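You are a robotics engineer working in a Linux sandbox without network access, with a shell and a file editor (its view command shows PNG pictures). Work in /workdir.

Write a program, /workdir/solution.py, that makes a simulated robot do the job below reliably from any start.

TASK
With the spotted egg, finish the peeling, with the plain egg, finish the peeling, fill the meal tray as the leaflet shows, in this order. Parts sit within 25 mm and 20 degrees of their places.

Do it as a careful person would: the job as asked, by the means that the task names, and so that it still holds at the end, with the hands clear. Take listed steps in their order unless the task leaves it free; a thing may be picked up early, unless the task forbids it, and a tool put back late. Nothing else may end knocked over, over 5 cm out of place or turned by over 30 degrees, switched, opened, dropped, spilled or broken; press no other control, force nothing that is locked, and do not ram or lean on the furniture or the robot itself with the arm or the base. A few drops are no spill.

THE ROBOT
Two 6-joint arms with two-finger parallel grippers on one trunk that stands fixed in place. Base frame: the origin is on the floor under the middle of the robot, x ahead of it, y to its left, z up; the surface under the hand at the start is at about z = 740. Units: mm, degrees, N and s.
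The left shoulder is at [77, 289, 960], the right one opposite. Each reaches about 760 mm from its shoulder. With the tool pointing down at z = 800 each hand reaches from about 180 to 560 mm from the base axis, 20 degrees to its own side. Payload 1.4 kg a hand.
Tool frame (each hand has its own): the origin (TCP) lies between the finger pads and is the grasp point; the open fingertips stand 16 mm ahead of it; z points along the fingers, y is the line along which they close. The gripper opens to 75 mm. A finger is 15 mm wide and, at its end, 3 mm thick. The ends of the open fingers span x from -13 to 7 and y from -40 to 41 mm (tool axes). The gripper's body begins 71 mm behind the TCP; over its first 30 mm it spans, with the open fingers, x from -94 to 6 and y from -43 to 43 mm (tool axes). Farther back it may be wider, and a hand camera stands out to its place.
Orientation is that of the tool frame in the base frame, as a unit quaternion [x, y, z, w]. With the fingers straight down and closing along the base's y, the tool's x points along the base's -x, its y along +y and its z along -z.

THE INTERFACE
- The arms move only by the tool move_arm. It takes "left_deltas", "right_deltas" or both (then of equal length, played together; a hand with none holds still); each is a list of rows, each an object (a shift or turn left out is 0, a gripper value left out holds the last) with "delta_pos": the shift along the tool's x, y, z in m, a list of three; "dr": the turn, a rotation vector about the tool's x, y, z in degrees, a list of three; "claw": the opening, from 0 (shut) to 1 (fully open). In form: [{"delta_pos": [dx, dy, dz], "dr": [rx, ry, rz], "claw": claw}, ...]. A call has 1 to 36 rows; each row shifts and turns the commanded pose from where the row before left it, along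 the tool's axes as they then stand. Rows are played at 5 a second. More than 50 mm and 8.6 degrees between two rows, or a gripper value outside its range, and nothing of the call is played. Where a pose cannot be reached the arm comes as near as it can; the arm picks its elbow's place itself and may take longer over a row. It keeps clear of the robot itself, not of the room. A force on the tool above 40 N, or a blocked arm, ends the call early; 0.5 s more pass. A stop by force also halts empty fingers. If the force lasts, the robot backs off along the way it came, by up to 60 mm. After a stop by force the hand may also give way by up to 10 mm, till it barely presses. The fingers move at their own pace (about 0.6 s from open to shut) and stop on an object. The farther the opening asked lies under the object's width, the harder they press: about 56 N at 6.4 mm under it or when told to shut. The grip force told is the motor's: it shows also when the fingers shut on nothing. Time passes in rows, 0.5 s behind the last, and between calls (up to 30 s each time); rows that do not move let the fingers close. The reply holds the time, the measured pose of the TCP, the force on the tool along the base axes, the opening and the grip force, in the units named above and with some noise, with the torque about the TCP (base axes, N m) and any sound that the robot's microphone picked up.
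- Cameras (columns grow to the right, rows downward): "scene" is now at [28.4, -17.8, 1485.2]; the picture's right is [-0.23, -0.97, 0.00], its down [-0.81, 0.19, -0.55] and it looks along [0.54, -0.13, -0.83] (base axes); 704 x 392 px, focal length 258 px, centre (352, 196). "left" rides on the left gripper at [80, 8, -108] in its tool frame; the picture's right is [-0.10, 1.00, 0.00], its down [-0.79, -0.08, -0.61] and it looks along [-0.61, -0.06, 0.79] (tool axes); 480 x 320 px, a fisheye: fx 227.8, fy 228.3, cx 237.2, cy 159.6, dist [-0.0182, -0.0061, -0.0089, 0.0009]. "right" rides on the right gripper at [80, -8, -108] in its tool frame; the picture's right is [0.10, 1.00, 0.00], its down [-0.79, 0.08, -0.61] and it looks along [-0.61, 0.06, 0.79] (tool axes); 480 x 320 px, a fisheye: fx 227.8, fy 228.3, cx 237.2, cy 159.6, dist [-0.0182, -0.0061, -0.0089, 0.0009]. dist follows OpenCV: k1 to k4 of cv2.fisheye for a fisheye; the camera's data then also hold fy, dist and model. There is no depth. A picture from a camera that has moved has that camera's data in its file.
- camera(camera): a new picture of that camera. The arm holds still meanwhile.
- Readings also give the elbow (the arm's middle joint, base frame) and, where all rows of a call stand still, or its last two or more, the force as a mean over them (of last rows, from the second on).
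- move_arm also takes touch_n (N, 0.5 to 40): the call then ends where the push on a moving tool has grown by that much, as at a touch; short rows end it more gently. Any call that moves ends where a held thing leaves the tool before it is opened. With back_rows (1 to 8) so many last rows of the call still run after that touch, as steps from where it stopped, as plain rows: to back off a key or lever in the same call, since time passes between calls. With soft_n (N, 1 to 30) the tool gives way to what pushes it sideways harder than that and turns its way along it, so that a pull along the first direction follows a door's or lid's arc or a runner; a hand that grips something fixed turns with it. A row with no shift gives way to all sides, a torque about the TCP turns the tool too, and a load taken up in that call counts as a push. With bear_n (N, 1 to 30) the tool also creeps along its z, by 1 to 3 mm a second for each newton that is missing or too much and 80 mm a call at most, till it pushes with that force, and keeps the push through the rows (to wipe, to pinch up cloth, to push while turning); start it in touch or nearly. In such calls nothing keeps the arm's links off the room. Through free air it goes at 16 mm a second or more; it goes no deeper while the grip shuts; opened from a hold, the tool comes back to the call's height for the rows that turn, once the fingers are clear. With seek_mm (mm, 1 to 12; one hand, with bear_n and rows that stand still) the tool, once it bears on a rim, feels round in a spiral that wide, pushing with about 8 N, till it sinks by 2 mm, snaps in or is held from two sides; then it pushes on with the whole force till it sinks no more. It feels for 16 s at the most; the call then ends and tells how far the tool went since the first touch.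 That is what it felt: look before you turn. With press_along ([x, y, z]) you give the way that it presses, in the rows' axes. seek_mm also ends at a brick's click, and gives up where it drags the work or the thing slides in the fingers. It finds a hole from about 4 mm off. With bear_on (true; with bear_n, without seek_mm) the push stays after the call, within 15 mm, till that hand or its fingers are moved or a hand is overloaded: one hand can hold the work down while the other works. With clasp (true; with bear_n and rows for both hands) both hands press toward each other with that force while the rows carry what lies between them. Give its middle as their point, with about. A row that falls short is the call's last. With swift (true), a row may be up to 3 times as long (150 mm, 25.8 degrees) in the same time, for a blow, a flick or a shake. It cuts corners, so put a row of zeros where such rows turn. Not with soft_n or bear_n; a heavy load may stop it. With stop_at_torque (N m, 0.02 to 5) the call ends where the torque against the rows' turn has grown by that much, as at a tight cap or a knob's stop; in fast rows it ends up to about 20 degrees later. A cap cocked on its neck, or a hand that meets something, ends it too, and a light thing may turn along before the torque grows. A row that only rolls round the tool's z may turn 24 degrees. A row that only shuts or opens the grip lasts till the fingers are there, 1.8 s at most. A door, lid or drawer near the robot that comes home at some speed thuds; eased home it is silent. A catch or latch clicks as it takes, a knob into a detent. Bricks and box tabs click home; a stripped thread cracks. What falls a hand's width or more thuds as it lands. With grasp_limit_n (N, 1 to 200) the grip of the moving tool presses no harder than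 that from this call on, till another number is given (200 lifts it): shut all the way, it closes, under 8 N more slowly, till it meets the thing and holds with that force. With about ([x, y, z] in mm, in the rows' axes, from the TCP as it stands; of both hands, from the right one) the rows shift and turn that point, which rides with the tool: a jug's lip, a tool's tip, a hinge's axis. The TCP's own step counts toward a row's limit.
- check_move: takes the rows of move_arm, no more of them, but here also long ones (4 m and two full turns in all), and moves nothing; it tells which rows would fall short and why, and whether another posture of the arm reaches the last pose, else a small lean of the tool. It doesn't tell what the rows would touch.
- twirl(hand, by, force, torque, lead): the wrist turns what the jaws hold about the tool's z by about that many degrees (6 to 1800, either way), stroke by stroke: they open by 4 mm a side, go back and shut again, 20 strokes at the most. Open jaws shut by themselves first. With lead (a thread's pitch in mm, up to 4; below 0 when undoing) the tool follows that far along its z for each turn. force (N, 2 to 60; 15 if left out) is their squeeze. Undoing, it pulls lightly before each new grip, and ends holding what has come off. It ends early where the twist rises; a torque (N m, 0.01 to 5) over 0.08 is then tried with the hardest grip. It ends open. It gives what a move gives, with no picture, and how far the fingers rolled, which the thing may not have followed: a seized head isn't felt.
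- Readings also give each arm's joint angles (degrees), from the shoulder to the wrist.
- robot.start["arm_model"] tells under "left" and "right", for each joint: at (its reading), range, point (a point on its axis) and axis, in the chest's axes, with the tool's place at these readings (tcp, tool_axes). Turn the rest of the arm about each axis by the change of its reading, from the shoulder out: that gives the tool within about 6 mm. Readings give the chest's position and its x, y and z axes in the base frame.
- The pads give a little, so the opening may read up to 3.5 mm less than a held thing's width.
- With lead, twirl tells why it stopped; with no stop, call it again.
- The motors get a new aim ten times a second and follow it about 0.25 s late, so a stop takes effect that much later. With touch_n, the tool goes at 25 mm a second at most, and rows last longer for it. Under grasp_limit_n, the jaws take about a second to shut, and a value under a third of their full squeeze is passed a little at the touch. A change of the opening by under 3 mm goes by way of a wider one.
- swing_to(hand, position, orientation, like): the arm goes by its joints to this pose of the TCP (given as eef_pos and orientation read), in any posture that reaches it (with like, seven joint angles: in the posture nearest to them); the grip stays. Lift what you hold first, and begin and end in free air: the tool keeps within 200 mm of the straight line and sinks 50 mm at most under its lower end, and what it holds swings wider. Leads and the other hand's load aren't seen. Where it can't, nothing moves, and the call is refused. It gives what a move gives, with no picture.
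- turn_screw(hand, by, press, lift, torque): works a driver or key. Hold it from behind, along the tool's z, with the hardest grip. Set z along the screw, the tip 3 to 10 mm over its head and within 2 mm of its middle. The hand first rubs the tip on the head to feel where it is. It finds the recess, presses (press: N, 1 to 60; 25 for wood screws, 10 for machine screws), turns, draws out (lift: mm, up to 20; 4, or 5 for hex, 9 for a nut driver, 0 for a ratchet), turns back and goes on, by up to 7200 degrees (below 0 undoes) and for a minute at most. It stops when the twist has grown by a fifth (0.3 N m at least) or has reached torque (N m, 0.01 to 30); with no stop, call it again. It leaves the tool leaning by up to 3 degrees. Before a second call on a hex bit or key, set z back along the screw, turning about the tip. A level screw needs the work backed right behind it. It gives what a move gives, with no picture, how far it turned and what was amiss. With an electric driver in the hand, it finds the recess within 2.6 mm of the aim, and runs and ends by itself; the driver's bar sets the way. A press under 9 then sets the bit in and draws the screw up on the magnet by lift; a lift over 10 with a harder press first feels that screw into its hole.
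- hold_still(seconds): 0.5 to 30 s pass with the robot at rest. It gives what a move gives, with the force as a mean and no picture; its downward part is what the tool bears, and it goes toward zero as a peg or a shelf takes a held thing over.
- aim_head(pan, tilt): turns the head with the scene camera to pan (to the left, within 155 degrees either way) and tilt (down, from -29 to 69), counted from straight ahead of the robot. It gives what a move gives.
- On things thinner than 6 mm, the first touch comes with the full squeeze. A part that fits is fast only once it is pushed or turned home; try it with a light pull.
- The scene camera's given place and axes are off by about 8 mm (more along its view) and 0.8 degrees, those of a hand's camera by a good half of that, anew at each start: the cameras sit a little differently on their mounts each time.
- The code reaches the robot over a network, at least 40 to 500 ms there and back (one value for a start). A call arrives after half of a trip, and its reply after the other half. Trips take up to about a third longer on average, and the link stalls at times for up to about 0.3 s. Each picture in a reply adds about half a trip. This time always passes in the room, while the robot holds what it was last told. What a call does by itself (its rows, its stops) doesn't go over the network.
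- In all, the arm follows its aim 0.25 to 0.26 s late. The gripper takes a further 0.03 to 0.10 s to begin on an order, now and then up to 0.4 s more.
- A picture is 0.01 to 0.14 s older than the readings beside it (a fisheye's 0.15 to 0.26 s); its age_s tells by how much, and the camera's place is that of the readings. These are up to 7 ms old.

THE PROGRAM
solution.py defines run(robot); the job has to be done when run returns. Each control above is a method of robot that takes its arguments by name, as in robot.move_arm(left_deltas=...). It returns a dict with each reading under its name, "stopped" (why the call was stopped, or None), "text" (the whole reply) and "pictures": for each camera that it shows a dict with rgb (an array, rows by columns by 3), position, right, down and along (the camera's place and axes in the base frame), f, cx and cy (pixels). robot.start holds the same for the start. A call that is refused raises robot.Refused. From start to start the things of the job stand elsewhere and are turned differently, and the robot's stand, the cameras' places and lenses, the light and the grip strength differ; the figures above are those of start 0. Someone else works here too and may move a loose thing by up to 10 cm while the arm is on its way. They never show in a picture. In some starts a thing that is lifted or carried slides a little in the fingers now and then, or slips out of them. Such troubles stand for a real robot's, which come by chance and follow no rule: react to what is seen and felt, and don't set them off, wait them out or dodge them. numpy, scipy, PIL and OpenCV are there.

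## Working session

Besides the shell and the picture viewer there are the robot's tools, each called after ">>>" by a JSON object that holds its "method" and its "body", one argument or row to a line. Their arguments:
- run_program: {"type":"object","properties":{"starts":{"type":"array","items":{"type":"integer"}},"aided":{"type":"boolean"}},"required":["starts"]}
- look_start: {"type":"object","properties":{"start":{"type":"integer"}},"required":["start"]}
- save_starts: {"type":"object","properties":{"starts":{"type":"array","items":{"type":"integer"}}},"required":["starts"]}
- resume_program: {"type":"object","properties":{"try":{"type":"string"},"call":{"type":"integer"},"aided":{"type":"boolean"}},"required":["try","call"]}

Start 0 reads:
t: 0.0
left_eef_pos: [318.1, 103.9, 961.2]
left_orientation: [0.001, 1.0, 0.001, 0.002]
left_ft_force: [-0.9, -0.4, -0.3]
left_torque: [-0.01, 0.02, -0.04]
left_opening: 74.8
left_grasp_force: 0.1
left_joint angles: [33.1, 19.4, 0.0, 86.1, 74.4, 90.2, 33.0]
left_elbow: [151.4, 244.1, 1208.6]
right_eef_pos: [240.4, -490.6, 992.7]
right_orientation: [0.001, 1.0, -0.007, -0.002]
right_ft_force: [0.3, 0.2, 0.3]
right_torque: [-0.01, -0.02, -0.01]
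right_opening: 74.7
right_grasp_force: 0.1
right_joint angles: [-39.9, 4.6, 0.0, 97.0, 78.1, 90.8, -39.9]
right_elbow: [91.0, -326.0, 1221.0]
chest position: [0.0, 0.2, 960.1]
chest axes: [[1.0, -0.0004, 0.0], [0.0004, 1.0, 0.0], [0.0, 0.0, 1.0]]
head pan, tilt: [-13.5, 56.4]
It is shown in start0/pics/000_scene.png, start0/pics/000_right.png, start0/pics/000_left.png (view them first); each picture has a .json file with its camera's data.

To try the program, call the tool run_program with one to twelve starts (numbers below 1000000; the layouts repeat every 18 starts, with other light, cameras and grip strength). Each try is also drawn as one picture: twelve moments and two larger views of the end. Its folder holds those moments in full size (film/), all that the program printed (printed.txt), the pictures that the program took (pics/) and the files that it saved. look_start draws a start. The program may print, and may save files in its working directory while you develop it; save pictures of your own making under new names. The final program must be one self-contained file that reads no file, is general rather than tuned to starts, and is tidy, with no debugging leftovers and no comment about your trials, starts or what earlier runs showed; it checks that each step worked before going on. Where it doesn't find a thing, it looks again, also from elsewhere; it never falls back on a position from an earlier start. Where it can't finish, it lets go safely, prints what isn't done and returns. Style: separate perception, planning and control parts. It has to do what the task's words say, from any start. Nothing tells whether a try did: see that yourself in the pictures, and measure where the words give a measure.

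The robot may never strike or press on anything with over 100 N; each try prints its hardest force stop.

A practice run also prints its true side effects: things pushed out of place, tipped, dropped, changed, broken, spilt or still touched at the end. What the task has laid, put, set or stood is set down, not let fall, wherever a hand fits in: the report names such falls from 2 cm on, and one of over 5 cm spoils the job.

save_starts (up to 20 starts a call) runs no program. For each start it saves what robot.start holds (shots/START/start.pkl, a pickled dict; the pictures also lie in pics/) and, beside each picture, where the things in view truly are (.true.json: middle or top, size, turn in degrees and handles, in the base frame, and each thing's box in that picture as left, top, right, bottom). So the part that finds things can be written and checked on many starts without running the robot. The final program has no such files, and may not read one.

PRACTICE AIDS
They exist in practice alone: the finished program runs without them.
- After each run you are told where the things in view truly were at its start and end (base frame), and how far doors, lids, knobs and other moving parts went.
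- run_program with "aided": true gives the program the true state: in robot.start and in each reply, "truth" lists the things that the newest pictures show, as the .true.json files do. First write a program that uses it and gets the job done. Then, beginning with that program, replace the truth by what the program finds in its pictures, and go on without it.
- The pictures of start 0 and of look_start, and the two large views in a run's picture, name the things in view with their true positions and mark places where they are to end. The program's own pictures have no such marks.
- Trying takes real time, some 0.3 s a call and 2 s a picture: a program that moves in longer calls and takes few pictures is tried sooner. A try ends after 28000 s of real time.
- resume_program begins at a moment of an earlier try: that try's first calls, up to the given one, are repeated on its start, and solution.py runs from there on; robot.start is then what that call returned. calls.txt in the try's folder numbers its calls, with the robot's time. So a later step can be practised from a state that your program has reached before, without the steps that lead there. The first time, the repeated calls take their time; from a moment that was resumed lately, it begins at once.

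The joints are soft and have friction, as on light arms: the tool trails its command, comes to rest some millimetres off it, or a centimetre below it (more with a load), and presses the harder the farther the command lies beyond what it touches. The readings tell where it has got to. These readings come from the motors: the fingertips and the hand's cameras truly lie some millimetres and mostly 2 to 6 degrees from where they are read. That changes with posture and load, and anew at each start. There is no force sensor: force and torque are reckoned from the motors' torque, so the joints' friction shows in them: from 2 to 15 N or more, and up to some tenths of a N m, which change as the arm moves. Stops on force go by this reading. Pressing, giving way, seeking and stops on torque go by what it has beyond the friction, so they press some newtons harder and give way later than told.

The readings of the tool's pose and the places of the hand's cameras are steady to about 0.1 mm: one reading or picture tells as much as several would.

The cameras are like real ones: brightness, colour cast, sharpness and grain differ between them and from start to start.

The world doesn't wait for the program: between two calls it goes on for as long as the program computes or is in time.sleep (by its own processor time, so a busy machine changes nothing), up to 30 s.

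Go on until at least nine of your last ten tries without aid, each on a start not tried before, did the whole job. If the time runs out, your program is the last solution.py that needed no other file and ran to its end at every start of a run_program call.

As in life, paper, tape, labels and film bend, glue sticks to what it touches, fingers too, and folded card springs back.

```bash
cd /workdir; ls -laR . | head -50; for f in start0/pics/*.json; do echo $f; cat $f; echo; done; nproc; free -g; python3 -V; pip list 2>/dev/null
```

```text
.:
total 16
drwxr-xr-x  4 agent agent 4096 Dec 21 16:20 .
drwxr-xr-x 22 root  root  4096 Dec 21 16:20 ..
drwxr-xr-x  2 agent agent 4096 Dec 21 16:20 pics
drwxr-xr-x  3 agent agent 4096 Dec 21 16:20 start0

./pics:
total 8
drwxr-xr-x 2 agent agent 4096 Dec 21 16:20 .
drwxr-xr-x 4 agent agent 4096 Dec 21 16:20 ..

./start0:
total 12
drwxr-xr-x 3 agent agent 4096 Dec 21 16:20 .
drwxr-xr-x 4 agent agent 4096 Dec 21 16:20 ..
drwxr-xr-x 2 agent agent 4096 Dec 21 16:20 pics

./start0/pics:
total 768
drwxr-xr-x 2 agent agent   4096 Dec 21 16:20 .
drwxr-xr-x 3 agent agent   4096 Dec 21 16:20 ..
-rw-r--r-- 1 agent agent    273 Jan  1  1970 000_left.json
-rw-r--r-- 1 agent agent 194072 Jan  1  1970 000_left.png
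-rw-r--r-- 1 agent agent    274 Jan  1  1970 000_right.json
-rw-r--r-- 1 agent agent 209362 Jan  1  1970 000_right.png
-rw-r--r-- 1 agent agent    196 Jan  1  1970 000_scene.json
-rw-r--r-- 1 agent agent 354514 Jan  1  1970 000_scene.png
start0/pics/000_left.json
{"position": [237.7, 112.3, 1068.9], "right": [0.098, 0.9952, 0.0014], "down": [0.7855, -0.0782, 0.6139], "along": [0.6111, -0.059, -0.7894], "f": 227.8, "cx": 237.2, "cy": 159.6, "fy": 228.3, "dist": [-0.0182, -0.0061, -0.0089, 0.0009], "model": "fisheye", "age_s": 0.197}
start0/pics/000_right.json
{"position": [160.6, -497.6, 1100.6], "right": [-0.0972, 0.9952, -0.014], "down": [0.7901, 0.0856, 0.607], "along": [0.6053, 0.0479, -0.7946], "f": 227.8, "cx": 237.2, "cy": 159.6, "fy": 228.3, "dist": [-0.0182, -0.0061, -0.0089, 0.0009], "model": "fisheye", "age_s": 0.213}
start0/pics/000_scene.json
{"position": [28.4, -17.8, 1485.2], "right": [-0.2333, -0.9724, 0.0], "down": [-0.8098, 0.1943, -0.5536], "along": [0.5383, -0.1291, -0.8328], "f": 257.7, "cx": 352.0, "cy": 196.0, "age_s": 0.032}
2
               total        used        free      shared  buff/cache   available
Mem:               3           0           3           0           0           3
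Swap:              0           0           0
Python 3.13.15
```

View /workdir/start0/pics/000_scene.png

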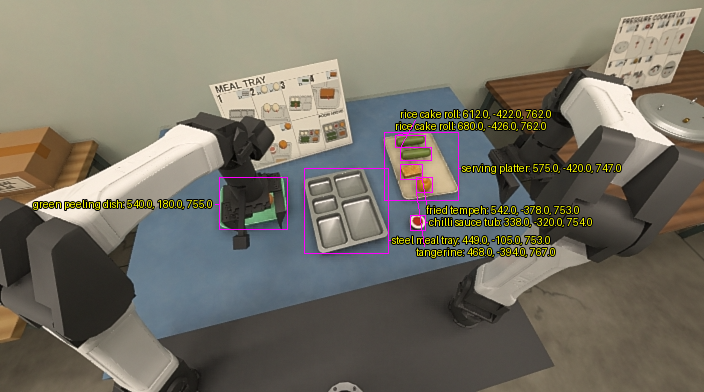

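View /workdir/start0/pics/000_left.png

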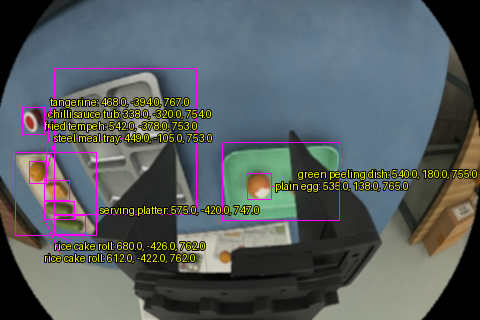

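View /workdir/start0/pics/000_right.png

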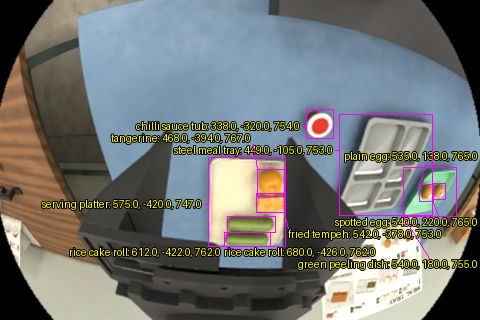

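>>> {"method": "save_starts", "body": {
  "starts": [0,1,2,3,4,5,6,7,8,9,10,11,12,13,14,15,16,17]
}}

```text
shots/0: start.pkl, pics/000_scene.true.json, pics/000_right.true.json, pics/000_left.true.json
shots/1: start.pkl, pics/000_scene.true.json, pics/000_right.true.json, pics/000_left.true.json
shots/2: start.pkl, pics/000_scene.true.json, pics/000_right.true.json, pics/000_left.true.json
shots/3: start.pkl, pics/000_scene.true.json, pics/000_right.true.json, pics/000_left.true.json
shots/4: start.pkl, pics/000_scene.true.json, pics/000_right.true.json, pics/000_left.true.json
shots/5: start.pkl, pics/000_scene.true.json, pics/000_right.true.json, pics/000_left.true.json
shots/6: start.pkl, pics/000_scene.true.json, pics/000_right.true.json, pics/000_left.true.json
shots/7: start.pkl, pics/000_scene.true.json, pics/000_right.true.json, pics/000_left.true.json
shots/8: start.pkl, pics/000_scene.true.json, pics/000_right.true.json, pics/000_left.true.json
shots/9: start.pkl, pics/000_scene.true.json, pics/000_right.true.json, pics/000_left.true.json
shots/10: start.pkl, pics/000_scene.true.json, pics/000_right.true.json, pics/000_left.true.json
shots/11: start.pkl, pics/000_scene.true.json, pics/000_right.true.json, pics/000_left.true.json
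shots/12: start.pkl, pics/000_scene.true.json, pics/000_right.true.json, pics/000_left.true.json
shots/13: start.pkl, pics/000_scene.true.json, pics/000_right.true.json, pics/000_left.true.json
shots/14: start.pkl, pics/000_scene.true.json, pics/000_right.true.json, pics/000_left.true.json
shots/15: start.pkl, pics/000_scene.true.json, pics/000_right.true.json, pics/000_left.true.json
shots/16: start.pkl, pics/000_scene.true.json, pics/000_right.true.json, pics/000_left.true.json
shots/17: start.pkl, pics/000_scene.true.json, pics/000_right.true.json, pics/000_left.true.json
```

>>> {"method": "look_start", "body": {
  "start": 1
}}

```text
t: 0.0
left_eef_pos: [313.1, 113.9, 961.5]
left_orientation: [0.002, 1.0, -0.003, 0.0]
left_ft_force: [0.0, -0.3, 0.0]
left_torque: [0.01, 0.0, -0.01]
left_opening: 74.9
left_grasp_force: 0.1
left_joint angles: [32.0, 17.2, 0.0, 89.0, 73.7, 89.8, 31.7]
left_elbow: [144.5, 249.1, 1214.6]
right_eef_pos: [263.0, -466.3, 961.6]
right_orientation: [0.001, 1.0, -0.003, -0.002]
right_ft_force: [0.1, 0.8, 1.4]
right_torque: [-0.01, -0.03, 0.0]
right_opening: 74.9
right_grasp_force: 0.1
right_joint angles: [-33.7, 5.7, 0.0, 102.8, 71.4, 90.4, -33.6]
right_elbow: [97.1, -328.0, 1221.9]
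chest position: [0.1, 0.1, 960.0]
chest axes: [[1.0, -0.0004, 0.0], [0.0004, 1.0, 0.0], [0.0, 0.0, 1.0]]
head pan, tilt: [-7.4, 52.7]
pictures: runs/002_start1/pics/000_scene.png, runs/002_start1/pics/000_right.png, runs/002_start1/pics/000_left.png
```

```bash
cd /workdir; ls -R shots/0 runs; cat shots/0/pics/*.true.json; python3 -c "
import pickle
d=pickle.load(open('shots/0/start.pkl','rb'))
for k,v in d.items():
    if k=='pictures':
        for c,p in v.items(): print(c,{a:(b if a!='rgb' else b.shape) for a,b in p.items()})
    else: print(k,repr(v))
"; python3 -c "import cv2,numpy,scipy;print(cv2.__version__,numpy.__version__,scipy.__version__)"; python3 -c "import matplotlib" ; python3 -c "import sklearn"; python3 -c "import torch"; which gcc g++
```

```text
runs:
002_start1

runs/002_start1:
pics

runs/002_start1/pics:
000_left.json
000_left.png
000_right.json
000_right.png
000_scene.json
000_scene.png

shots/0:
pics
start.pkl

shots/0/pics:
000_left.json
000_left.png
000_left.true.json
000_right.json
000_right.png
000_right.true.json
000_scene.json
000_scene.png
000_scene.true.json
{"time_s": 0.0, "things": [{"name": "spotted egg", "centre": [540.0, 220.0, 765.0], "size": [57.0, 44.0, 45.0], "yaw": -16.0, "tilt": 26, "foot_top_z": [733.0, 798.0]}, {"name": "plain egg", "centre": [535.0, 138.0, 765.0], "size": [57.0, 44.0, 45.0], "yaw": 9.0, "tilt": 26, "foot_top_z": [733.0, 798.0], "box": [247, 173, 271, 199]}, {"name": "steel meal tray", "centre": [449.0, -105.0, 753.0], "size": [280.0, 216.0, 26.0], "yaw": 2.0, "tilt": 0, "foot_top_z": [740.0, 766.0], "box": [54, 68, 196, 214]}, {"name": "rice cake roll", "centre": [680.0, -426.0, 762.0], "size": [118.0, 37.0, 35.0], "yaw": -93.0, "tilt": 0, "foot_top_z": [744.0, 779.0], "box": [54, 215, 85, 234]}, {"name":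 "rice cake roll", "centre": [612.0, -422.0, 762.0], "size": [118.0, 37.0, 35.0], "yaw": -93.0, "tilt": 0, "foot_top_z": [744.0, 779.0], "box": [44, 201, 74, 219]}, {"name": "fried tempeh", "centre": [542.0, -378.0, 753.0], "size": [68.0, 44.0, 19.0], "yaw": -88.0, "tilt": 0, "foot_top_z": [744.0, 763.0], "box": [44, 180, 69, 200]}, {"name": "chilli sauce tub", "centre": [338.0, -320.0, 754.0], "size": [48.0, 48.0, 29.0], "yaw": 16.0, "tilt": 0, "foot_top_z": [740.0, 769.0], "box": [22, 107, 44, 134]}, {"name": "tangerine", "centre": [468.0, -394.0, 767.0], "size": [52.0, 52.0, 46.0], "yaw": -93.0, "tilt": 4, "foot_top_z": [742.0, 792.0], "box": [29, 161, 46, 183]}, {"name": "green peeling dish", "centre": [540.0, 180.0, 755.0], "size": [210.0, 180.0, 30.0], "yaw": -90.0, "tilt": 0, "foot_top_z": [740.0, 770.0], "box": [222, 142, 339, 220]}, {"name": "serving platter", "centre": [575.0, -420.0, 747.0], "size": [200.0, 300.0, 14.0], "yaw": -93.0, "tilt": 0, "foot_top_z": [740.0, 754.0], "box": [15, 152, 96, 235]}]}{"time_s": 0.0, "things": [{"name": "spotted egg", "centre": [540.0, 220.0, 765.0], "size": [57.0, 44.0, 45.0], "yaw": -16.0, "tilt": 26, "foot_top_z": [733.0, 798.0], "box": [432, 183, 445, 199]}, {"name": "plain egg", "centre": [535.0, 138.0, 765.0], "size": [57.0, 44.0, 45.0], "yaw": 9.0, "tilt": 26, "foot_top_z": [733.0, 798.0], "box": [419, 184, 433, 201]}, {"name": "steel meal tray", "centre": [449.0, -105.0, 753.0], "size": [280.0, 216.0, 26.0], "yaw": 2.0, "tilt": 0, "foot_top_z": [740.0, 766.0], "box": [339, 114, 432, 215]}, {"name": "rice cake roll", "centre": [680.0, -426.0, 762.0], "size": [118.0, 37.0, 35.0], "yaw": -93.0, "tilt": 0, "foot_top_z": [744.0, 779.0], "box": [224, 232, 270, 246]}, {"name": "rice cake roll", "centre": [612.0, -422.0, 762.0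], "size": [118.0, 37.0, 35.0], "yaw": -93.0, "tilt": 0, "foot_top_z": [744.0, 779.0], "box": [227, 216, 275, 232]}, {"name": "fried tempeh", "centre": [542.0, -378.0, 753.0], "size": [68.0, 44.0, 19.0], "yaw": -88.0, "tilt": 0, "foot_top_z": [744.0, 763.0], "box": [256, 193, 284, 212]}, {"name": "chilli sauce tub", "centre": [338.0, -320.0, 754.0], "size": [48.0, 48.0, 29.0], "yaw": 16.0, "tilt": 0, "foot_top_z": [740.0, 769.0], "box": [306, 109, 333, 138]}, {"name": "tangerine", "centre": [468.0, -394.0, 767.0], "size": [52.0, 52.0, 46.0], "yaw": -93.0, "tilt": 4, "foot_top_z": [742.0, 792.0], "box": [257, 169, 284, 196]}, {"name": "green peeling dish", "centre": [540.0, 180.0, 755.0], "size": [210.0, 180.0, 30.0], "yaw": -90.0, "tilt": 0, "foot_top_z": [740.0, 770.0], "box": [403, 167, 456, 216]}, {"name": "serving platter", "centre": [575.0, -420.0, 747.0], "size": [200.0, 300.0, 14.0], "yaw": -93.0, "tilt": 0, "foot_top_z": [740.0, 754.0], "box": [208, 157, 285, 246]}]}{"time_s": 0.0, "things": [{"name": "spotted egg", "centre": [540.0, 220.0, 765.0], "size": [57.0, 44.0, 45.0], "yaw": -16.0, "tilt": 26, "foot_top_z": [733.0, 798.0]}, {"name": "plain egg", "centre": [535.0, 138.0, 765.0], "size": [57.0, 44.0, 45.0], "yaw": 9.0, "tilt": 26, "foot_top_z": [733.0, 798.0]}, {"name": "steel meal tray", "centre": [449.0, -105.0, 753.0], "size": [280.0, 216.0, 26.0], "yaw": 2.0, "tilt": 0, "foot_top_z": [740.0, 766.0], "box": [304, 168, 388, 253]}, {"name": "rice cake roll", "centre": [680.0, -426.0, 762.0], "size": [118.0, 37.0, 35.0], "yaw": -93.0, "tilt": 0, "foot_top_z": [744.0, 779.0], "box": [395, 135, 425, 147]}, {"name": "rice cake roll", "centre": [612.0, -422.0, 762.0], "size": [118.0, 37.0, 35.0], "yaw": -93.0, "tilt": 0, "foot_top_z": [744.0, 779.0], "box": [400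, 147, 431, 160]}, {"name": "fried tempeh", "centre": [542.0, -378.0, 753.0], "size": [68.0, 44.0, 19.0], "yaw": -88.0, "tilt": 0, "foot_top_z": [744.0, 763.0], "box": [400, 164, 422, 179]}, {"name": "chilli sauce tub", "centre": [338.0, -320.0, 754.0], "size": [48.0, 48.0, 29.0], "yaw": 16.0, "tilt": 0, "foot_top_z": [740.0, 769.0], "box": [410, 215, 425, 230]}, {"name": "tangerine", "centre": [468.0, -394.0, 767.0], "size": [52.0, 52.0, 46.0], "yaw": -93.0, "tilt": 4, "foot_top_z": [742.0, 792.0], "box": [416, 177, 432, 192]}, {"name": "green peeling dish", "centre": [540.0, 180.0, 755.0], "size": [210.0, 180.0, 30.0], "yaw": -90.0, "tilt": 0, "foot_top_z": [740.0, 770.0], "box": [219, 177, 287, 229]}, {"name": "serving platter", "centre": [575.0, -420.0, 747.0], "size": [200.0, 300.0, 14.0], "yaw": -93.0, "tilt": 0, "foot_top_z": [740.0, 754.0], "box": [384, 132, 458, 200]}]}stopped None
text 't: 0.0\nleft_eef_pos: [318.1, 103.9, 961.2]\nleft_orientation: [0.001, 1.0, 0.001, 0.002]\nleft_ft_force: [-0.9, -0.4, -0.3]\nleft_torque: [-0.01, 0.02, -0.04]\nleft_opening: 74.8\nleft_grasp_force: 0.1\nleft_joint angles: [33.1, 19.4, 0.0, 86.1, 74.4, 90.2, 33.0]\nleft_elbow: [151.4, 244.1, 1208.6]\nright_eef_pos: [240.4, -490.6, 992.7]\nright_orientation: [0.001, 1.0, -0.007, -0.002]\nright_ft_force: [0.3, 0.2, 0.3]\nright_torque: [-0.01, -0.02, -0.01]\nright_opening: 74.7\nright_grasp_force: 0.1\nright_joint angles: [-39.9, 4.6, 0.0, 97.0, 78.1, 90.8, -39.9]\nright_elbow: [91.0, -326.0, 1221.0]\nchest position: [0.0, 0.2, 960.1]\nchest axes: [[1.0, -0.0004, 0.0], [0.0004, 1.0, 0.0], [0.0, 0.0, 1.0]]\nhead pan, tilt: [-13.5, 56.4]'
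t 0.0
left_eef_pos [318.1, 103.9, 961.2]
left_orientation [0.001, 1.0, 0.001, 0.002]
left_ft_force [-0.9, -0.4, -0.3]
left_torque [-0.01, 0.02, -0.04]
left_opening 74.8
left_grasp_force 0.1
left_joint angles [33.1, 19.4, 0.0, 86.1, 74.4, 90.2, 33.0]
left_elbow [151.4, 244.1, 1208.6]
right_eef_pos [240.4, -490.6, 992.7]
right_orientation [0.001, 1.0, -0.007, -0.002]
right_ft_force [0.3, 0.2, 0.3]
right_torque [-0.01, -0.02, -0.01]
right_opening 74.7
right_grasp_force 0.1
right_joint angles [-39.9, 4.6, 0.0, 97.0, 78.1, 90.8, -39.9]
right_elbow [91.0, -326.0, 1221.0]
chest position [0.0, 0.2, 960.1]
chest axes [[1.0, -0.0004, 0.0], [0.0004, 1.0, 0.0], [0.0, 0.0, 1.0]]
head pan, tilt [-13.5, 56.4]
scene {'position': array([  28.4,  -17.8, 1485.2]), 'right': array([-0.2333, -0.9724,  0.    ]), 'down': array([-0.8098,  0.1943, -0.5536]), 'along': array([ 0.5383, -0.1291, -0.8328]), 'f': 257.7, 'cx': 352.0, 'cy': 196.0, 'age_s': 0.032, 'rgb': (392, 704, 3)}
right {'position': array([ 160.6, -497.6, 1100.6]), 'right': array([-0.0972,  0.9952, -0.014 ]), 'down': array([0.7901, 0.0856, 0.607 ]), 'along': array([ 0.6053,  0.0479, -0.7946]), 'f': 227.8, 'cx': 237.2, 'cy': 159.6, 'fy': 228.3, 'dist': array([-0.0182, -0.0061, -0.0089,  0.0009]), 'model': 'fisheye', 'age_s': 0.213, 'rgb': (320, 480, 3)}
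left {'position': array([ 237.7,  112.3, 1068.9]), 'right': array([0.098 , 0.9952, 0.0014]), 'down': array([ 0.7855, -0.0782,  0.6139]), 'along': array([ 0.6111, -0.059 , -0.7894]), 'f': 227.8, 'cx': 237.2, 'cy': 159.6, 'fy': 228.3, 'dist': array([-0.0182, -0.0061, -0.0089,  0.0009]), 'model': 'fisheye', 'age_s': 0.197, 'rgb': (320, 480, 3)}
arm_model {'left': {'at': [33.05, 19.35, 0.0, 86.11, 74.44, 90.2, 33.01], 'range': [[-148.0, 173.0], [-88.0, 118.0], [0.0, 0.0], [2.0, 175.0], [-88.0, 88.0], [2.0, 178.0], [-118.0, 118.0]], 'point': [[60.0, 300.0, -40.9], [76.7, 289.1, 0.0], [76.7, 289.1, 0.0], [150.1, 241.4, 249.1], [361.4, 103.8, 241.6], [394.6, 82.3, 167.7], [361.6, 103.9, 132.3]], 'axis': [[0.0, 0.0, -1.0], [0.5454, 0.8382, 0.0], [0.0, 0.0, 0.0], [0.5454, 0.8382, 0.0], [0.5454, 0.8382, 0.0], [0.8382, -0.5454, 0.0017], [-0.0033, -0.002, 1.0]], 'slides': [False, False, False, False, False, False, False], 'tcp': [318.1, 104.2, 1.2], 'tool_axes': [[-1.0, 0.0008, -0.0033], [0.0008, 1.0, 0.002], [0.0033, 0.002, -1.0]]}, 'right': {'at': [-39.89, 4.6, 0.0, 96.95, 78.12, 90.77, -39.85], 'range': [[-148.0, 173.0], [-88.0, 118.0], [0.0, 0.0], [2.0, 175.0], [-88.0, 88.0], [2.0, 178.0], [-118.0, 118.0]], 'point': [[60.0, -300.0, -40.9], [75.4, -312.8, 0.0], [75.4, -312.8, 0.0], [91.6, -326.4, 263.2], [285.0, -488.0, 272.9], [315.6, -513.6, 199.1], [285.1, -488.8, 163.6]], 'axis': [[0.0, 0.0, 1.0], [0.6413, 0.7673, 0.0], [0.0, 0.0, 0.0], [0.6413, 0.7673, 0.0], [0.6413, 0.7673, 0.0], [-0.7672, 0.6413, -0.0057], [-0.0042, -0.014, -0.9999]], 'slides': [False, False, False, False, False, False, False], 'tcp': [240.6, -490.6, 32.8], 'tool_axes': [[-1.0, 0.0008, 0.0042], [0.0007, 0.9999, -0.014], [-0.0042, -0.014, -0.9999]]}}
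4.12.0 2.3.5 1.16.1Traceback (most recent call last):
  File "<string>", line 1, in <module>
    import matplotlib
ModuleNotFoundError: No module named 'matplotlib'
Traceback (most recent call last):
  File "<string>", line 1, in <module>
    import sklearn
ModuleNotFoundError: No module named 'sklearn'
Traceback (most recent call last):
  File "<string>", line 1, in <module>
    import torch
ModuleNotFoundError: No module named 'torch'
which: no gcc in (/usr/local/sbin:/usr/local/bin:/usr/sbin:/usr/bin:/sbin:/bin)
which: no g++ in (/usr/local/sbin:/usr/local/bin:/usr/sbin:/usr/bin:/sbin:/bin)
```

View /workdir/runs/002_start1/pics/000_scene.png

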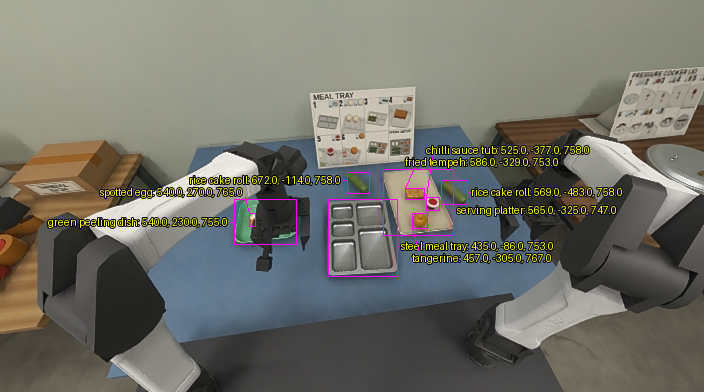

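```bash
cd /workdir; mkdir -p tmp; cat > tmp/mont.py <<'E'
import pickle,cv2,numpy as np,json
ims=[]
for s in range(18):
    d=pickle.load(open(f'shots/{s}/start.pkl','rb'))
    im=d['pictures']['scene']['rgb'][40:300,140:560,::-1].copy()
    im=cv2.resize(im,None,fx=1.5,fy=1.5,interpolation=cv2.INTER_CUBIC)
    cv2.putText(im,str(s),(5,25),0,1,(0,0,255),2)
    ims.append(im)
    print(s,d['left_eef_pos'],d['right_eef_pos'],d['head pan, tilt'],d['chest position'])
    for t in json.load(open(f'shots/{s}/pics/000_scene.true.json'))['things']:
        print('    ',t['name'],t['centre'],t['size'],t['yaw'],t['tilt'])
for k in range(2):
    cv2.imwrite(f'tmp/m{k}.png',np.vstack([np.hstack(ims[k*9+i*3:k*9+i*3+3]) for i in range(3)]))
E
python3 tmp/mont.py
```

```text
0 [318.1, 103.9, 961.2] [240.4, -490.6, 992.7] [-13.5, 56.4] [0.0, 0.2, 960.1]
     spotted egg [540.0, 220.0, 765.0] [57.0, 44.0, 45.0] -16.0 26
     plain egg [535.0, 138.0, 765.0] [57.0, 44.0, 45.0] 9.0 26
     steel meal tray [449.0, -105.0, 753.0] [280.0, 216.0, 26.0] 2.0 0
     rice cake roll [680.0, -426.0, 762.0] [118.0, 37.0, 35.0] -93.0 0
     rice cake roll [612.0, -422.0, 762.0] [118.0, 37.0, 35.0] -93.0 0
     fried tempeh [542.0, -378.0, 753.0] [68.0, 44.0, 19.0] -88.0 0
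     chilli sauce tub [338.0, -320.0, 754.0] [48.0, 48.0, 29.0] 16.0 0
     tangerine [468.0, -394.0, 767.0] [52.0, 52.0, 46.0] -93.0 4
     green peeling dish [540.0, 180.0, 755.0] [210.0, 180.0, 30.0] -90.0 0
     serving platter [575.0, -420.0, 747.0] [200.0, 300.0, 14.0] -93.0 0
1 [313.1, 113.9, 961.5] [263.0, -466.3, 961.6] [-7.4, 52.7] [0.1, 0.1, 960.0]
     spotted egg [540.0, 270.0, 765.0] [57.0, 44.0, 45.0] -16.0 26
     plain egg [535.0, 188.0, 765.0] [57.0, 44.0, 45.0] 9.0 26
     steel meal tray [435.0, -86.0, 753.0] [280.0, 216.0, 26.0] -4.0 0
     rice cake roll [569.0, -483.0, 758.0] [118.0, 37.0, 35.0] 22.0 0
     rice cake roll [672.0, -114.0, 758.0] [118.0, 37.0, 35.0] 29.0 0
     fried tempeh [586.0, -329.0, 753.0] [68.0, 44.0, 19.0] -96.0 0
     chilli sauce tub [525.0, -377.0, 758.0] [48.0, 48.0, 29.0] -90.0 0
     tangerine [457.0, -305.0, 767.0] [52.0, 52.0, 46.0] -90.0 4
     green peeling dish [540.0, 230.0, 755.0] [210.0, 180.0, 30.0] -90.0 0
     serving platter [565.0, -325.0, 747.0] [200.0, 300.0, 14.0] -90.0 0
2 [350.3, 182.0, 961.3] [262.9, -464.8, 980.3] [-17.8, 47.2] [-0.0, -0.0, 959.9]
     spotted egg [540.0, 320.0, 765.0] [57.0, 44.0, 45.0] -16.0 26
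     plain egg [535.0, 238.0, 765.0] [57.0, 44.0, 45.0] 9.0 26
     steel meal tray [553.0, -19.0, 753.0] [280.0, 216.0, 26.0] 176.0 0
     rice cake roll [648.0, -252.0, 762.0] [118.0, 37.0, 35.0] 73.0 0
     rice cake roll [499.0, -442.0, 758.0] [118.0, 37.0, 35.0] 176.0 0
     fried tempeh [357.0, -196.0, 749.0] [68.0, 44.0, 19.0] 144.0 0
     chilli sauce tub [749.0, -306.0, 754.0] [48.0, 48.0, 29.0] 28.0 0
     tangerine [457.0, -255.0, 767.0] [52.0, 52.0, 46.0] -90.0 4
     green peeling dish [540.0, 280.0, 755.0] [210.0, 180.0, 30.0] -90.0 0
     serving platter [565.0, -275.0, 747.0] [200.0, 300.0, 14.0] -90.0 0
3 [308.3, 125.3, 993.2] [266.6, -456.0, 960.1] [-5.2, 60.7] [-0.0, 0.1, 960.1]
     spotted egg [540.0, 320.0, 765.0] [57.0, 44.0, 45.0] -16.0 26
     plain egg [535.0, 238.0, 765.0] [57.0, 44.0, 45.0] 9.0 26
     steel meal tray [446.0, -9.0, 753.0] [280.0, 216.0, 26.0] -171.0 0
     rice cake roll [674.0, -292.0, 762.0] [118.0, 37.0, 35.0] -92.0 0
     rice cake roll [574.0, -303.0, 762.0] [118.0, 37.0, 35.0] -102.0 0
     fried tempeh [366.0, -244.0, 749.0] [68.0, 44.0, 19.0] 131.0 0
     chilli sauce tub [499.0, -360.0, 758.0] [48.0, 48.0, 29.0] -86.0 0
     tangerine [461.0, -266.0, 767.0] [52.0, 52.0, 46.0] -92.0 4
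     green peeling dish [540.0, 280.0, 755.0] [210.0, 180.0, 30.0] -90.0 0
     serving platter [569.0, -289.0, 747.0] [200.0, 300.0, 14.0] -92.0 0
4 [297.8, 148.8, 1009.5] [262.0, -73.9, 1011.3] [3.4, 61.9] [0.0, 0.1, 960.0]
     spotted egg [540.0, 320.0, 765.0] [57.0, 44.0, 45.0] -16.0 26
     plain egg [535.0, 238.0, 765.0] [57.0, 44.0, 45.0] 9.0 26
     steel meal tray [570.0, -22.0, 753.0] [280.0, 216.0, 26.0] 7.0 0
     rice cake roll [670.0, -275.0, 762.0] [118.0, 37.0, 35.0] -90.0 0
     rice cake roll [344.0, -167.0, 758.0] [118.0, 37.0, 35.0] 56.0 0
     fried tempeh [530.0, -235.0, 753.0] [68.0, 44.0, 19.0] -85.0 0
     chilli sauce tub [585.0, -407.0, 754.0] [48.0, 48.0, 29.0] 100.0 0
     tangerine [457.0, -255.0, 767.0] [52.0, 52.0, 46.0] -90.0 4
     green peeling dish [540.0, 280.0, 755.0] [210.0, 180.0, 30.0] -90.0 0
5 [349.9, 185.4, 961.5] [268.0, -459.1, 988.7] [-3.2, 51.5] [-0.2, -0.1, 960.0]
     spotted egg [540.0, 320.0, 765.0] [57.0, 44.0, 45.0] -16.0 26
     plain egg [535.0, 238.0, 765.0] [57.0, 44.0, 45.0] 9.0 26
     steel meal tray [398.0, 7.0, 753.0] [280.0, 216.0, 26.0] -82.0 0
     rice cake roll [670.0, -275.0, 762.0] [118.0, 37.0, 35.0] -90.0 0
     rice cake roll [602.0, -275.0, 762.0] [118.0, 37.0, 35.0] -90.0 0
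     fried tempeh [377.0, -289.0, 749.0] [68.0, 44.0, 19.0] -62.0 0
     chilli sauce tub [512.0, -445.0, 754.0] [48.0, 48.0, 29.0] 12.0 0
     tangerine [457.0, -255.0, 767.0] [52.0, 52.0, 46.0] -90.0 4
     green peeling dish [540.0, 280.0, 755.0] [210.0, 180.0, 30.0] -90.0 0
     serving platter [565.0, -275.0, 747.0] [200.0, 300.0, 14.0] -90.0 0
6 [344.6, 194.3, 960.4] [281.3, -432.2, 958.2] [13.7, 55.3] [0.1, 0.2, 959.8]
     spotted egg [540.0, 370.0, 765.0] [57.0, 44.0, 45.0] -16.0 26
     plain egg [535.0, 288.0, 765.0] [57.0, 44.0, 45.0] 9.0 26
     steel meal tray [546.0, 57.0, 753.0] [280.0, 216.0, 26.0] 16.0 0
     rice cake roll [697.0, -243.0, 762.0] [118.0, 37.0, 35.0] 86.0 0
     rice cake roll [323.0, -267.0, 758.0] [118.0, 37.0, 35.0] 111.0 0
     fried tempeh [541.0, -186.0, 753.0] [68.0, 44.0, 19.0] -86.0 0
     chilli sauce tub [585.0, -303.0, 758.0] [48.0, 48.0, 29.0] 37.0 0
     tangerine [467.0, -204.0, 767.0] [52.0, 52.0, 46.0] -91.0 4
     green peeling dish [540.0, 330.0, 755.0] [210.0, 180.0, 30.0] -90.0 0
     serving platter [575.0, -227.0, 747.0] [200.0, 300.0, 14.0] -91.0 0
7 [302.1, 142.2, 999.0] [264.1, -456.9, 1002.6] [-10.0, 60.3] [-0.1, 0.2, 960.1]
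     spotted egg [540.0, 270.0, 765.0] [57.0, 44.0, 45.0] -16.0 26
     plain egg [535.0, 188.0, 765.0] [57.0, 44.0, 45.0] 9.0 26
     steel meal tray [410.0, -65.0, 753.0] [280.0, 216.0, 26.0] 175.0 0
     rice cake roll [676.0, -34.0, 758.0] [118.0, 37.0, 35.0] -66.0 0
     rice cake roll [310.0, -277.0, 758.0] [118.0, 37.0, 35.0] 102.0 0
     fried tempeh [535.0, -330.0, 753.0] [68.0, 44.0, 19.0] 98.0 0
     chilli sauce tub [649.0, -165.0, 754.0] [48.0, 48.0, 29.0] 160.0 0
     tangerine [457.0, -305.0, 767.0] [52.0, 52.0, 46.0] -90.0 4
     green peeling dish [540.0, 230.0, 755.0] [210.0, 180.0, 30.0] -90.0 0
     serving platter [565.0, -325.0, 747.0] [200.0, 300.0, 14.0] -90.0 0
8 [305.9, 131.4, 961.6] [318.3, -99.6, 961.1] [0.1, 61.8] [0.1, 0.0, 959.8]
     spotted egg [540.0, 320.0, 765.0] [57.0, 44.0, 45.0] -16.0 26
     plain egg [535.0, 238.0, 765.0] [57.0, 44.0, 45.0] 9.0 26
     steel meal tray [547.0, 1.0, 753.0] [280.0, 216.0, 26.0] -19.0 0
     rice cake roll [797.0, -292.0, 758.0] [118.0, 37.0, 35.0] 115.0 0
     rice cake roll [602.0, -275.0, 762.0] [118.0, 37.0, 35.0] -90.0 0
     fried tempeh [278.0, -195.0, 749.0] [68.0, 44.0, 19.0] 143.0 0
     chilli sauce tub [485.0, -324.0, 758.0] [48.0, 48.0, 29.0] -93.0 0
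     tangerine [457.0, -255.0, 767.0] [52.0, 52.0, 46.0] -90.0 4
     green peeling dish [540.0, 280.0, 755.0] [210.0, 180.0, 30.0] -90.0 0
     serving platter [565.0, -275.0, 747.0] [200.0, 300.0, 14.0] -90.0 0
9 [325.9, 225.1, 961.7] [281.6, -435.8, 1013.3] [14.1, 54.4] [0.1, 0.1, 960.0]
     spotted egg [540.0, 320.0, 765.0] [57.0, 44.0, 45.0] -16.0 26
     plain egg [535.0, 238.0, 765.0] [57.0, 44.0, 45.0] 9.0 26
     steel meal tray [406.0, 12.0, 753.0] [280.0, 216.0, 26.0] 179.0 0
     rice cake roll [557.0, -357.0, 758.0] [118.0, 37.0, 35.0] -174.0 0
     rice cake roll [678.0, -281.0, 762.0] [118.0, 37.0, 35.0] 38.0 0
     fried tempeh [362.0, -246.0, 749.0] [68.0, 44.0, 19.0] 88.0 0
     chilli sauce tub [674.0, -45.0, 754.0] [48.0, 48.0, 29.0] 69.0 0
     tangerine [468.0, -225.0, 767.0] [52.0, 52.0, 46.0] -85.0 4
     green peeling dish [540.0, 280.0, 755.0] [210.0, 180.0, 30.0] -90.0 0
10 [311.9, 122.8, 996.3] [251.7, -479.8, 961.1] [-12.4, 59.8] [-0.1, 0.0, 960.0]
     spotted egg [540.0, 270.0, 765.0] [57.0, 44.0, 45.0] -16.0 26
     plain egg [535.0, 188.0, 765.0] [57.0, 44.0, 45.0] 9.0 26
     steel meal tray [427.0, -65.0, 753.0] [280.0, 216.0, 26.0] -100.0 0
     rice cake roll [616.0, -362.0, 762.0] [118.0, 37.0, 35.0] -93.0 0
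     rice cake roll [502.0, -343.0, 762.0] [118.0, 37.0, 35.0] -144.0 0
     fried tempeh [640.0, -85.0, 749.0] [68.0, 44.0, 19.0] -62.0 0
     chilli sauce tub [388.0, -402.0, 758.0] [48.0, 48.0, 29.0] 120.0 0
     tangerine [404.0, -329.0, 767.0] [52.0, 52.0, 46.0] -93.0 4
     green peeling dish [540.0, 230.0, 755.0] [210.0, 180.0, 30.0] -90.0 0
     serving platter [511.0, -356.0, 747.0] [200.0, 300.0, 14.0] -93.0 0
11 [290.5, 164.0, 1027.5] [278.0, -445.0, 998.6] [-5.3, 58.5] [0.0, 0.1, 960.1]
     spotted egg [540.0, 320.0, 765.0] [57.0, 44.0, 45.0] -16.0 26
     plain egg [535.0, 238.0, 765.0] [57.0, 44.0, 45.0] 9.0 26
     steel meal tray [540.0, -20.0, 753.0] [280.0, 216.0, 26.0] 4.0 0
     rice cake roll [682.0, -276.0, 762.0] [118.0, 37.0, 35.0] -89.0 0
     rice cake roll [614.0, -277.0, 762.0] [118.0, 37.0, 35.0] -89.0 0
     fried tempeh [333.0, -311.0, 749.0] [68.0, 44.0, 19.0] 131.0 0
     chilli sauce tub [330.0, -139.0, 754.0] [48.0, 48.0, 29.0] -66.0 0
     tangerine [469.0, -258.0, 767.0] [52.0, 52.0, 46.0] -89.0 4
     green peeling dish [540.0, 280.0, 755.0] [210.0, 180.0, 30.0] -90.0 0
     serving platter [577.0, -277.0, 747.0] [200.0, 300.0, 14.0] -89.0 0
12 [287.9, 170.5, 1014.8] [279.6, -435.0, 959.0] [8.6, 56.9] [-0.0, 0.1, 960.0]
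     spotted egg [540.0, 320.0, 765.0] [57.0, 44.0, 45.0] -16.0 26
     plain egg [535.0, 238.0, 765.0] [57.0, 44.0, 45.0] 9.0 26
     steel meal tray [574.0, 12.0, 753.0] [280.0, 216.0, 26.0] 175.0 0
     rice cake roll [603.0, -432.0, 758.0] [118.0, 37.0, 35.0] -7.0 0
     rice cake roll [653.0, -253.0, 762.0] [118.0, 37.0, 35.0] -79.0 0
     fried tempeh [544.0, -224.0, 753.0] [68.0, 44.0, 19.0] -85.0 0
     chilli sauce tub [351.0, -91.0, 754.0] [48.0, 48.0, 29.0] -105.0 0
     tangerine [471.0, -245.0, 767.0] [52.0, 52.0, 46.0] -90.0 4
     green peeling dish [540.0, 280.0, 755.0] [210.0, 180.0, 30.0] -90.0 0
     serving platter [579.0, -264.0, 747.0] [200.0, 300.0, 14.0] -90.0 0
13 [301.5, 144.2, 960.5] [281.7, -436.8, 958.9] [-4.7, 55.3] [-0.1, -0.0, 960.0]
     spotted egg [540.0, 320.0, 765.0] [57.0, 44.0, 45.0] -16.0 26
     plain egg [535.0, 238.0, 765.0] [57.0, 44.0, 45.0] 9.0 26
     steel meal tray [515.0, 12.0, 753.0] [280.0, 216.0, 26.0] -90.0 0
     rice cake roll [800.0, -307.0, 758.0] [118.0, 37.0, 35.0] 138.0 0
     rice cake roll [538.0, -335.0, 762.0] [118.0, 37.0, 35.0] 149.0 0
     fried tempeh [568.0, -223.0, 753.0] [68.0, 44.0, 19.0] -105.0 0
     chilli sauce tub [702.0, 35.0, 754.0] [48.0, 48.0, 29.0] -59.0 0
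     tangerine [446.0, -243.0, 767.0] [52.0, 52.0, 46.0] -96.0 4
     green peeling dish [540.0, 280.0, 755.0] [210.0, 180.0, 30.0] -90.0 0
     serving platter [551.0, -274.0, 747.0] [200.0, 300.0, 14.0] -96.0 0
14 [266.8, 57.1, 960.7] [295.9, -154.4, 984.3] [-4.8, 51.7] [0.2, -0.0, 960.2]
     spotted egg [540.0, 220.0, 765.0] [57.0, 44.0, 45.0] -16.0 26
     plain egg [535.0, 138.0, 765.0] [57.0, 44.0, 45.0] 9.0 26
     steel meal tray [483.0, -99.0, 753.0] [280.0, 216.0, 26.0] -84.0 0
     rice cake roll [602.0, -375.0, 762.0] [118.0, 37.0, 35.0] -90.0 0
     fried tempeh [343.0, -325.0, 749.0] [68.0, 44.0, 19.0] 175.0 0
     chilli sauce tub [259.0, -341.0, 754.0] [48.0, 48.0, 29.0] -94.0 0
     tangerine [457.0, -355.0, 767.0] [52.0, 52.0, 46.0] -90.0 4
     green peeling dish [540.0, 180.0, 755.0] [210.0, 180.0, 30.0] -90.0 0
     serving platter [565.0, -375.0, 747.0] [200.0, 300.0, 14.0] -90.0 0
15 [295.5, 156.4, 1022.0] [320.9, -93.3, 959.9] [8.5, 55.8] [-0.1, 0.1, 960.0]
     spotted egg [540.0, 320.0, 765.0] [57.0, 44.0, 45.0] -16.0 26
     plain egg [535.0, 238.0, 765.0] [57.0, 44.0, 45.0] 9.0 26
     steel meal tray [528.0, 5.0, 753.0] [280.0, 216.0, 26.0] -87.0 0
     rice cake roll [688.0, -301.0, 762.0] [118.0, 37.0, 35.0] -82.0 0
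     rice cake roll [610.0, -277.0, 762.0] [118.0, 37.0, 35.0] -89.0 0
     fried tempeh [285.0, -150.0, 749.0] [68.0, 44.0, 19.0] -179.0 0
     chilli sauce tub [461.0, -345.0, 758.0] [48.0, 48.0, 29.0] 83.0 0
     tangerine [464.0, -259.0, 767.0] [52.0, 52.0, 46.0] -89.0 4
     serving platter [573.0, -278.0, 747.0] [200.0, 300.0, 14.0] -89.0 0
     green peeling dish [540.0, 280.0, 755.0] [210.0, 180.0, 30.0] -90.0 0
16 [316.4, 104.1, 961.7] [302.8, -139.8, 1001.7] [-13.4, 60.6] [-0.1, 0.1, 960.2]
     spotted egg [540.0, 220.0, 765.0] [57.0, 44.0, 45.0] -16.0 26
     plain egg [535.0, 138.0, 765.0] [57.0, 44.0, 45.0] 9.0 26
     steel meal tray [432.0, -98.0, 753.0] [280.0, 216.0, 26.0] -155.0 0
     rice cake roll [670.0, -375.0, 762.0] [118.0, 37.0, 35.0] -90.0 0
     rice cake roll [565.0, -328.0, 762.0] [118.0, 37.0, 35.0] -50.0 0
     fried tempeh [625.0, -506.0, 749.0] [68.0, 44.0, 19.0] 179.0 0
     chilli sauce tub [684.0, -177.0, 754.0] [48.0, 48.0, 29.0] -87.0 0
     tangerine [457.0, -355.0, 767.0] [52.0, 52.0, 46.0] -90.0 4
     green peeling dish [540.0, 180.0, 755.0] [210.0, 180.0, 30.0] -90.0 0
     serving platter [565.0, -375.0, 747.0] [200.0, 300.0, 14.0] -90.0 0
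17 [358.0, 233.0, 962.0] [305.2, -127.8, 960.0] [-7.2, 58.0] [-0.1, 0.2, 960.0]
     spotted egg [540.0, 270.0, 765.0] [57.0, 44.0, 45.0] -16.0 26
     plain egg [535.0, 188.0, 765.0] [57.0, 44.0, 45.0] 9.0 26
     steel meal tray [538.0, -50.0, 753.0] [280.0, 216.0, 26.0] -94.0 0
     rice cake roll [514.0, -480.0, 758.0] [118.0, 37.0, 35.0] -177.0 0
     rice cake roll [708.0, -41.0, 758.0] [118.0, 37.0, 35.0] 82.0 0
     fried tempeh [567.0, -274.0, 753.0] [68.0, 44.0, 19.0] -171.0 0
     chilli sauce tub [300.0, -237.0, 754.0] [48.0, 48.0, 29.0] -7.0 0
     tangerine [457.0, -305.0, 767.0] [52.0, 52.0, 46.0] -90.0 4
     green peeling dish [540.0, 230.0, 755.0] [210.0, 180.0, 30.0] -90.0 0
     serving platter [565.0, -325.0, 747.0] [200.0, 300.0, 14.0] -90.0 0
```

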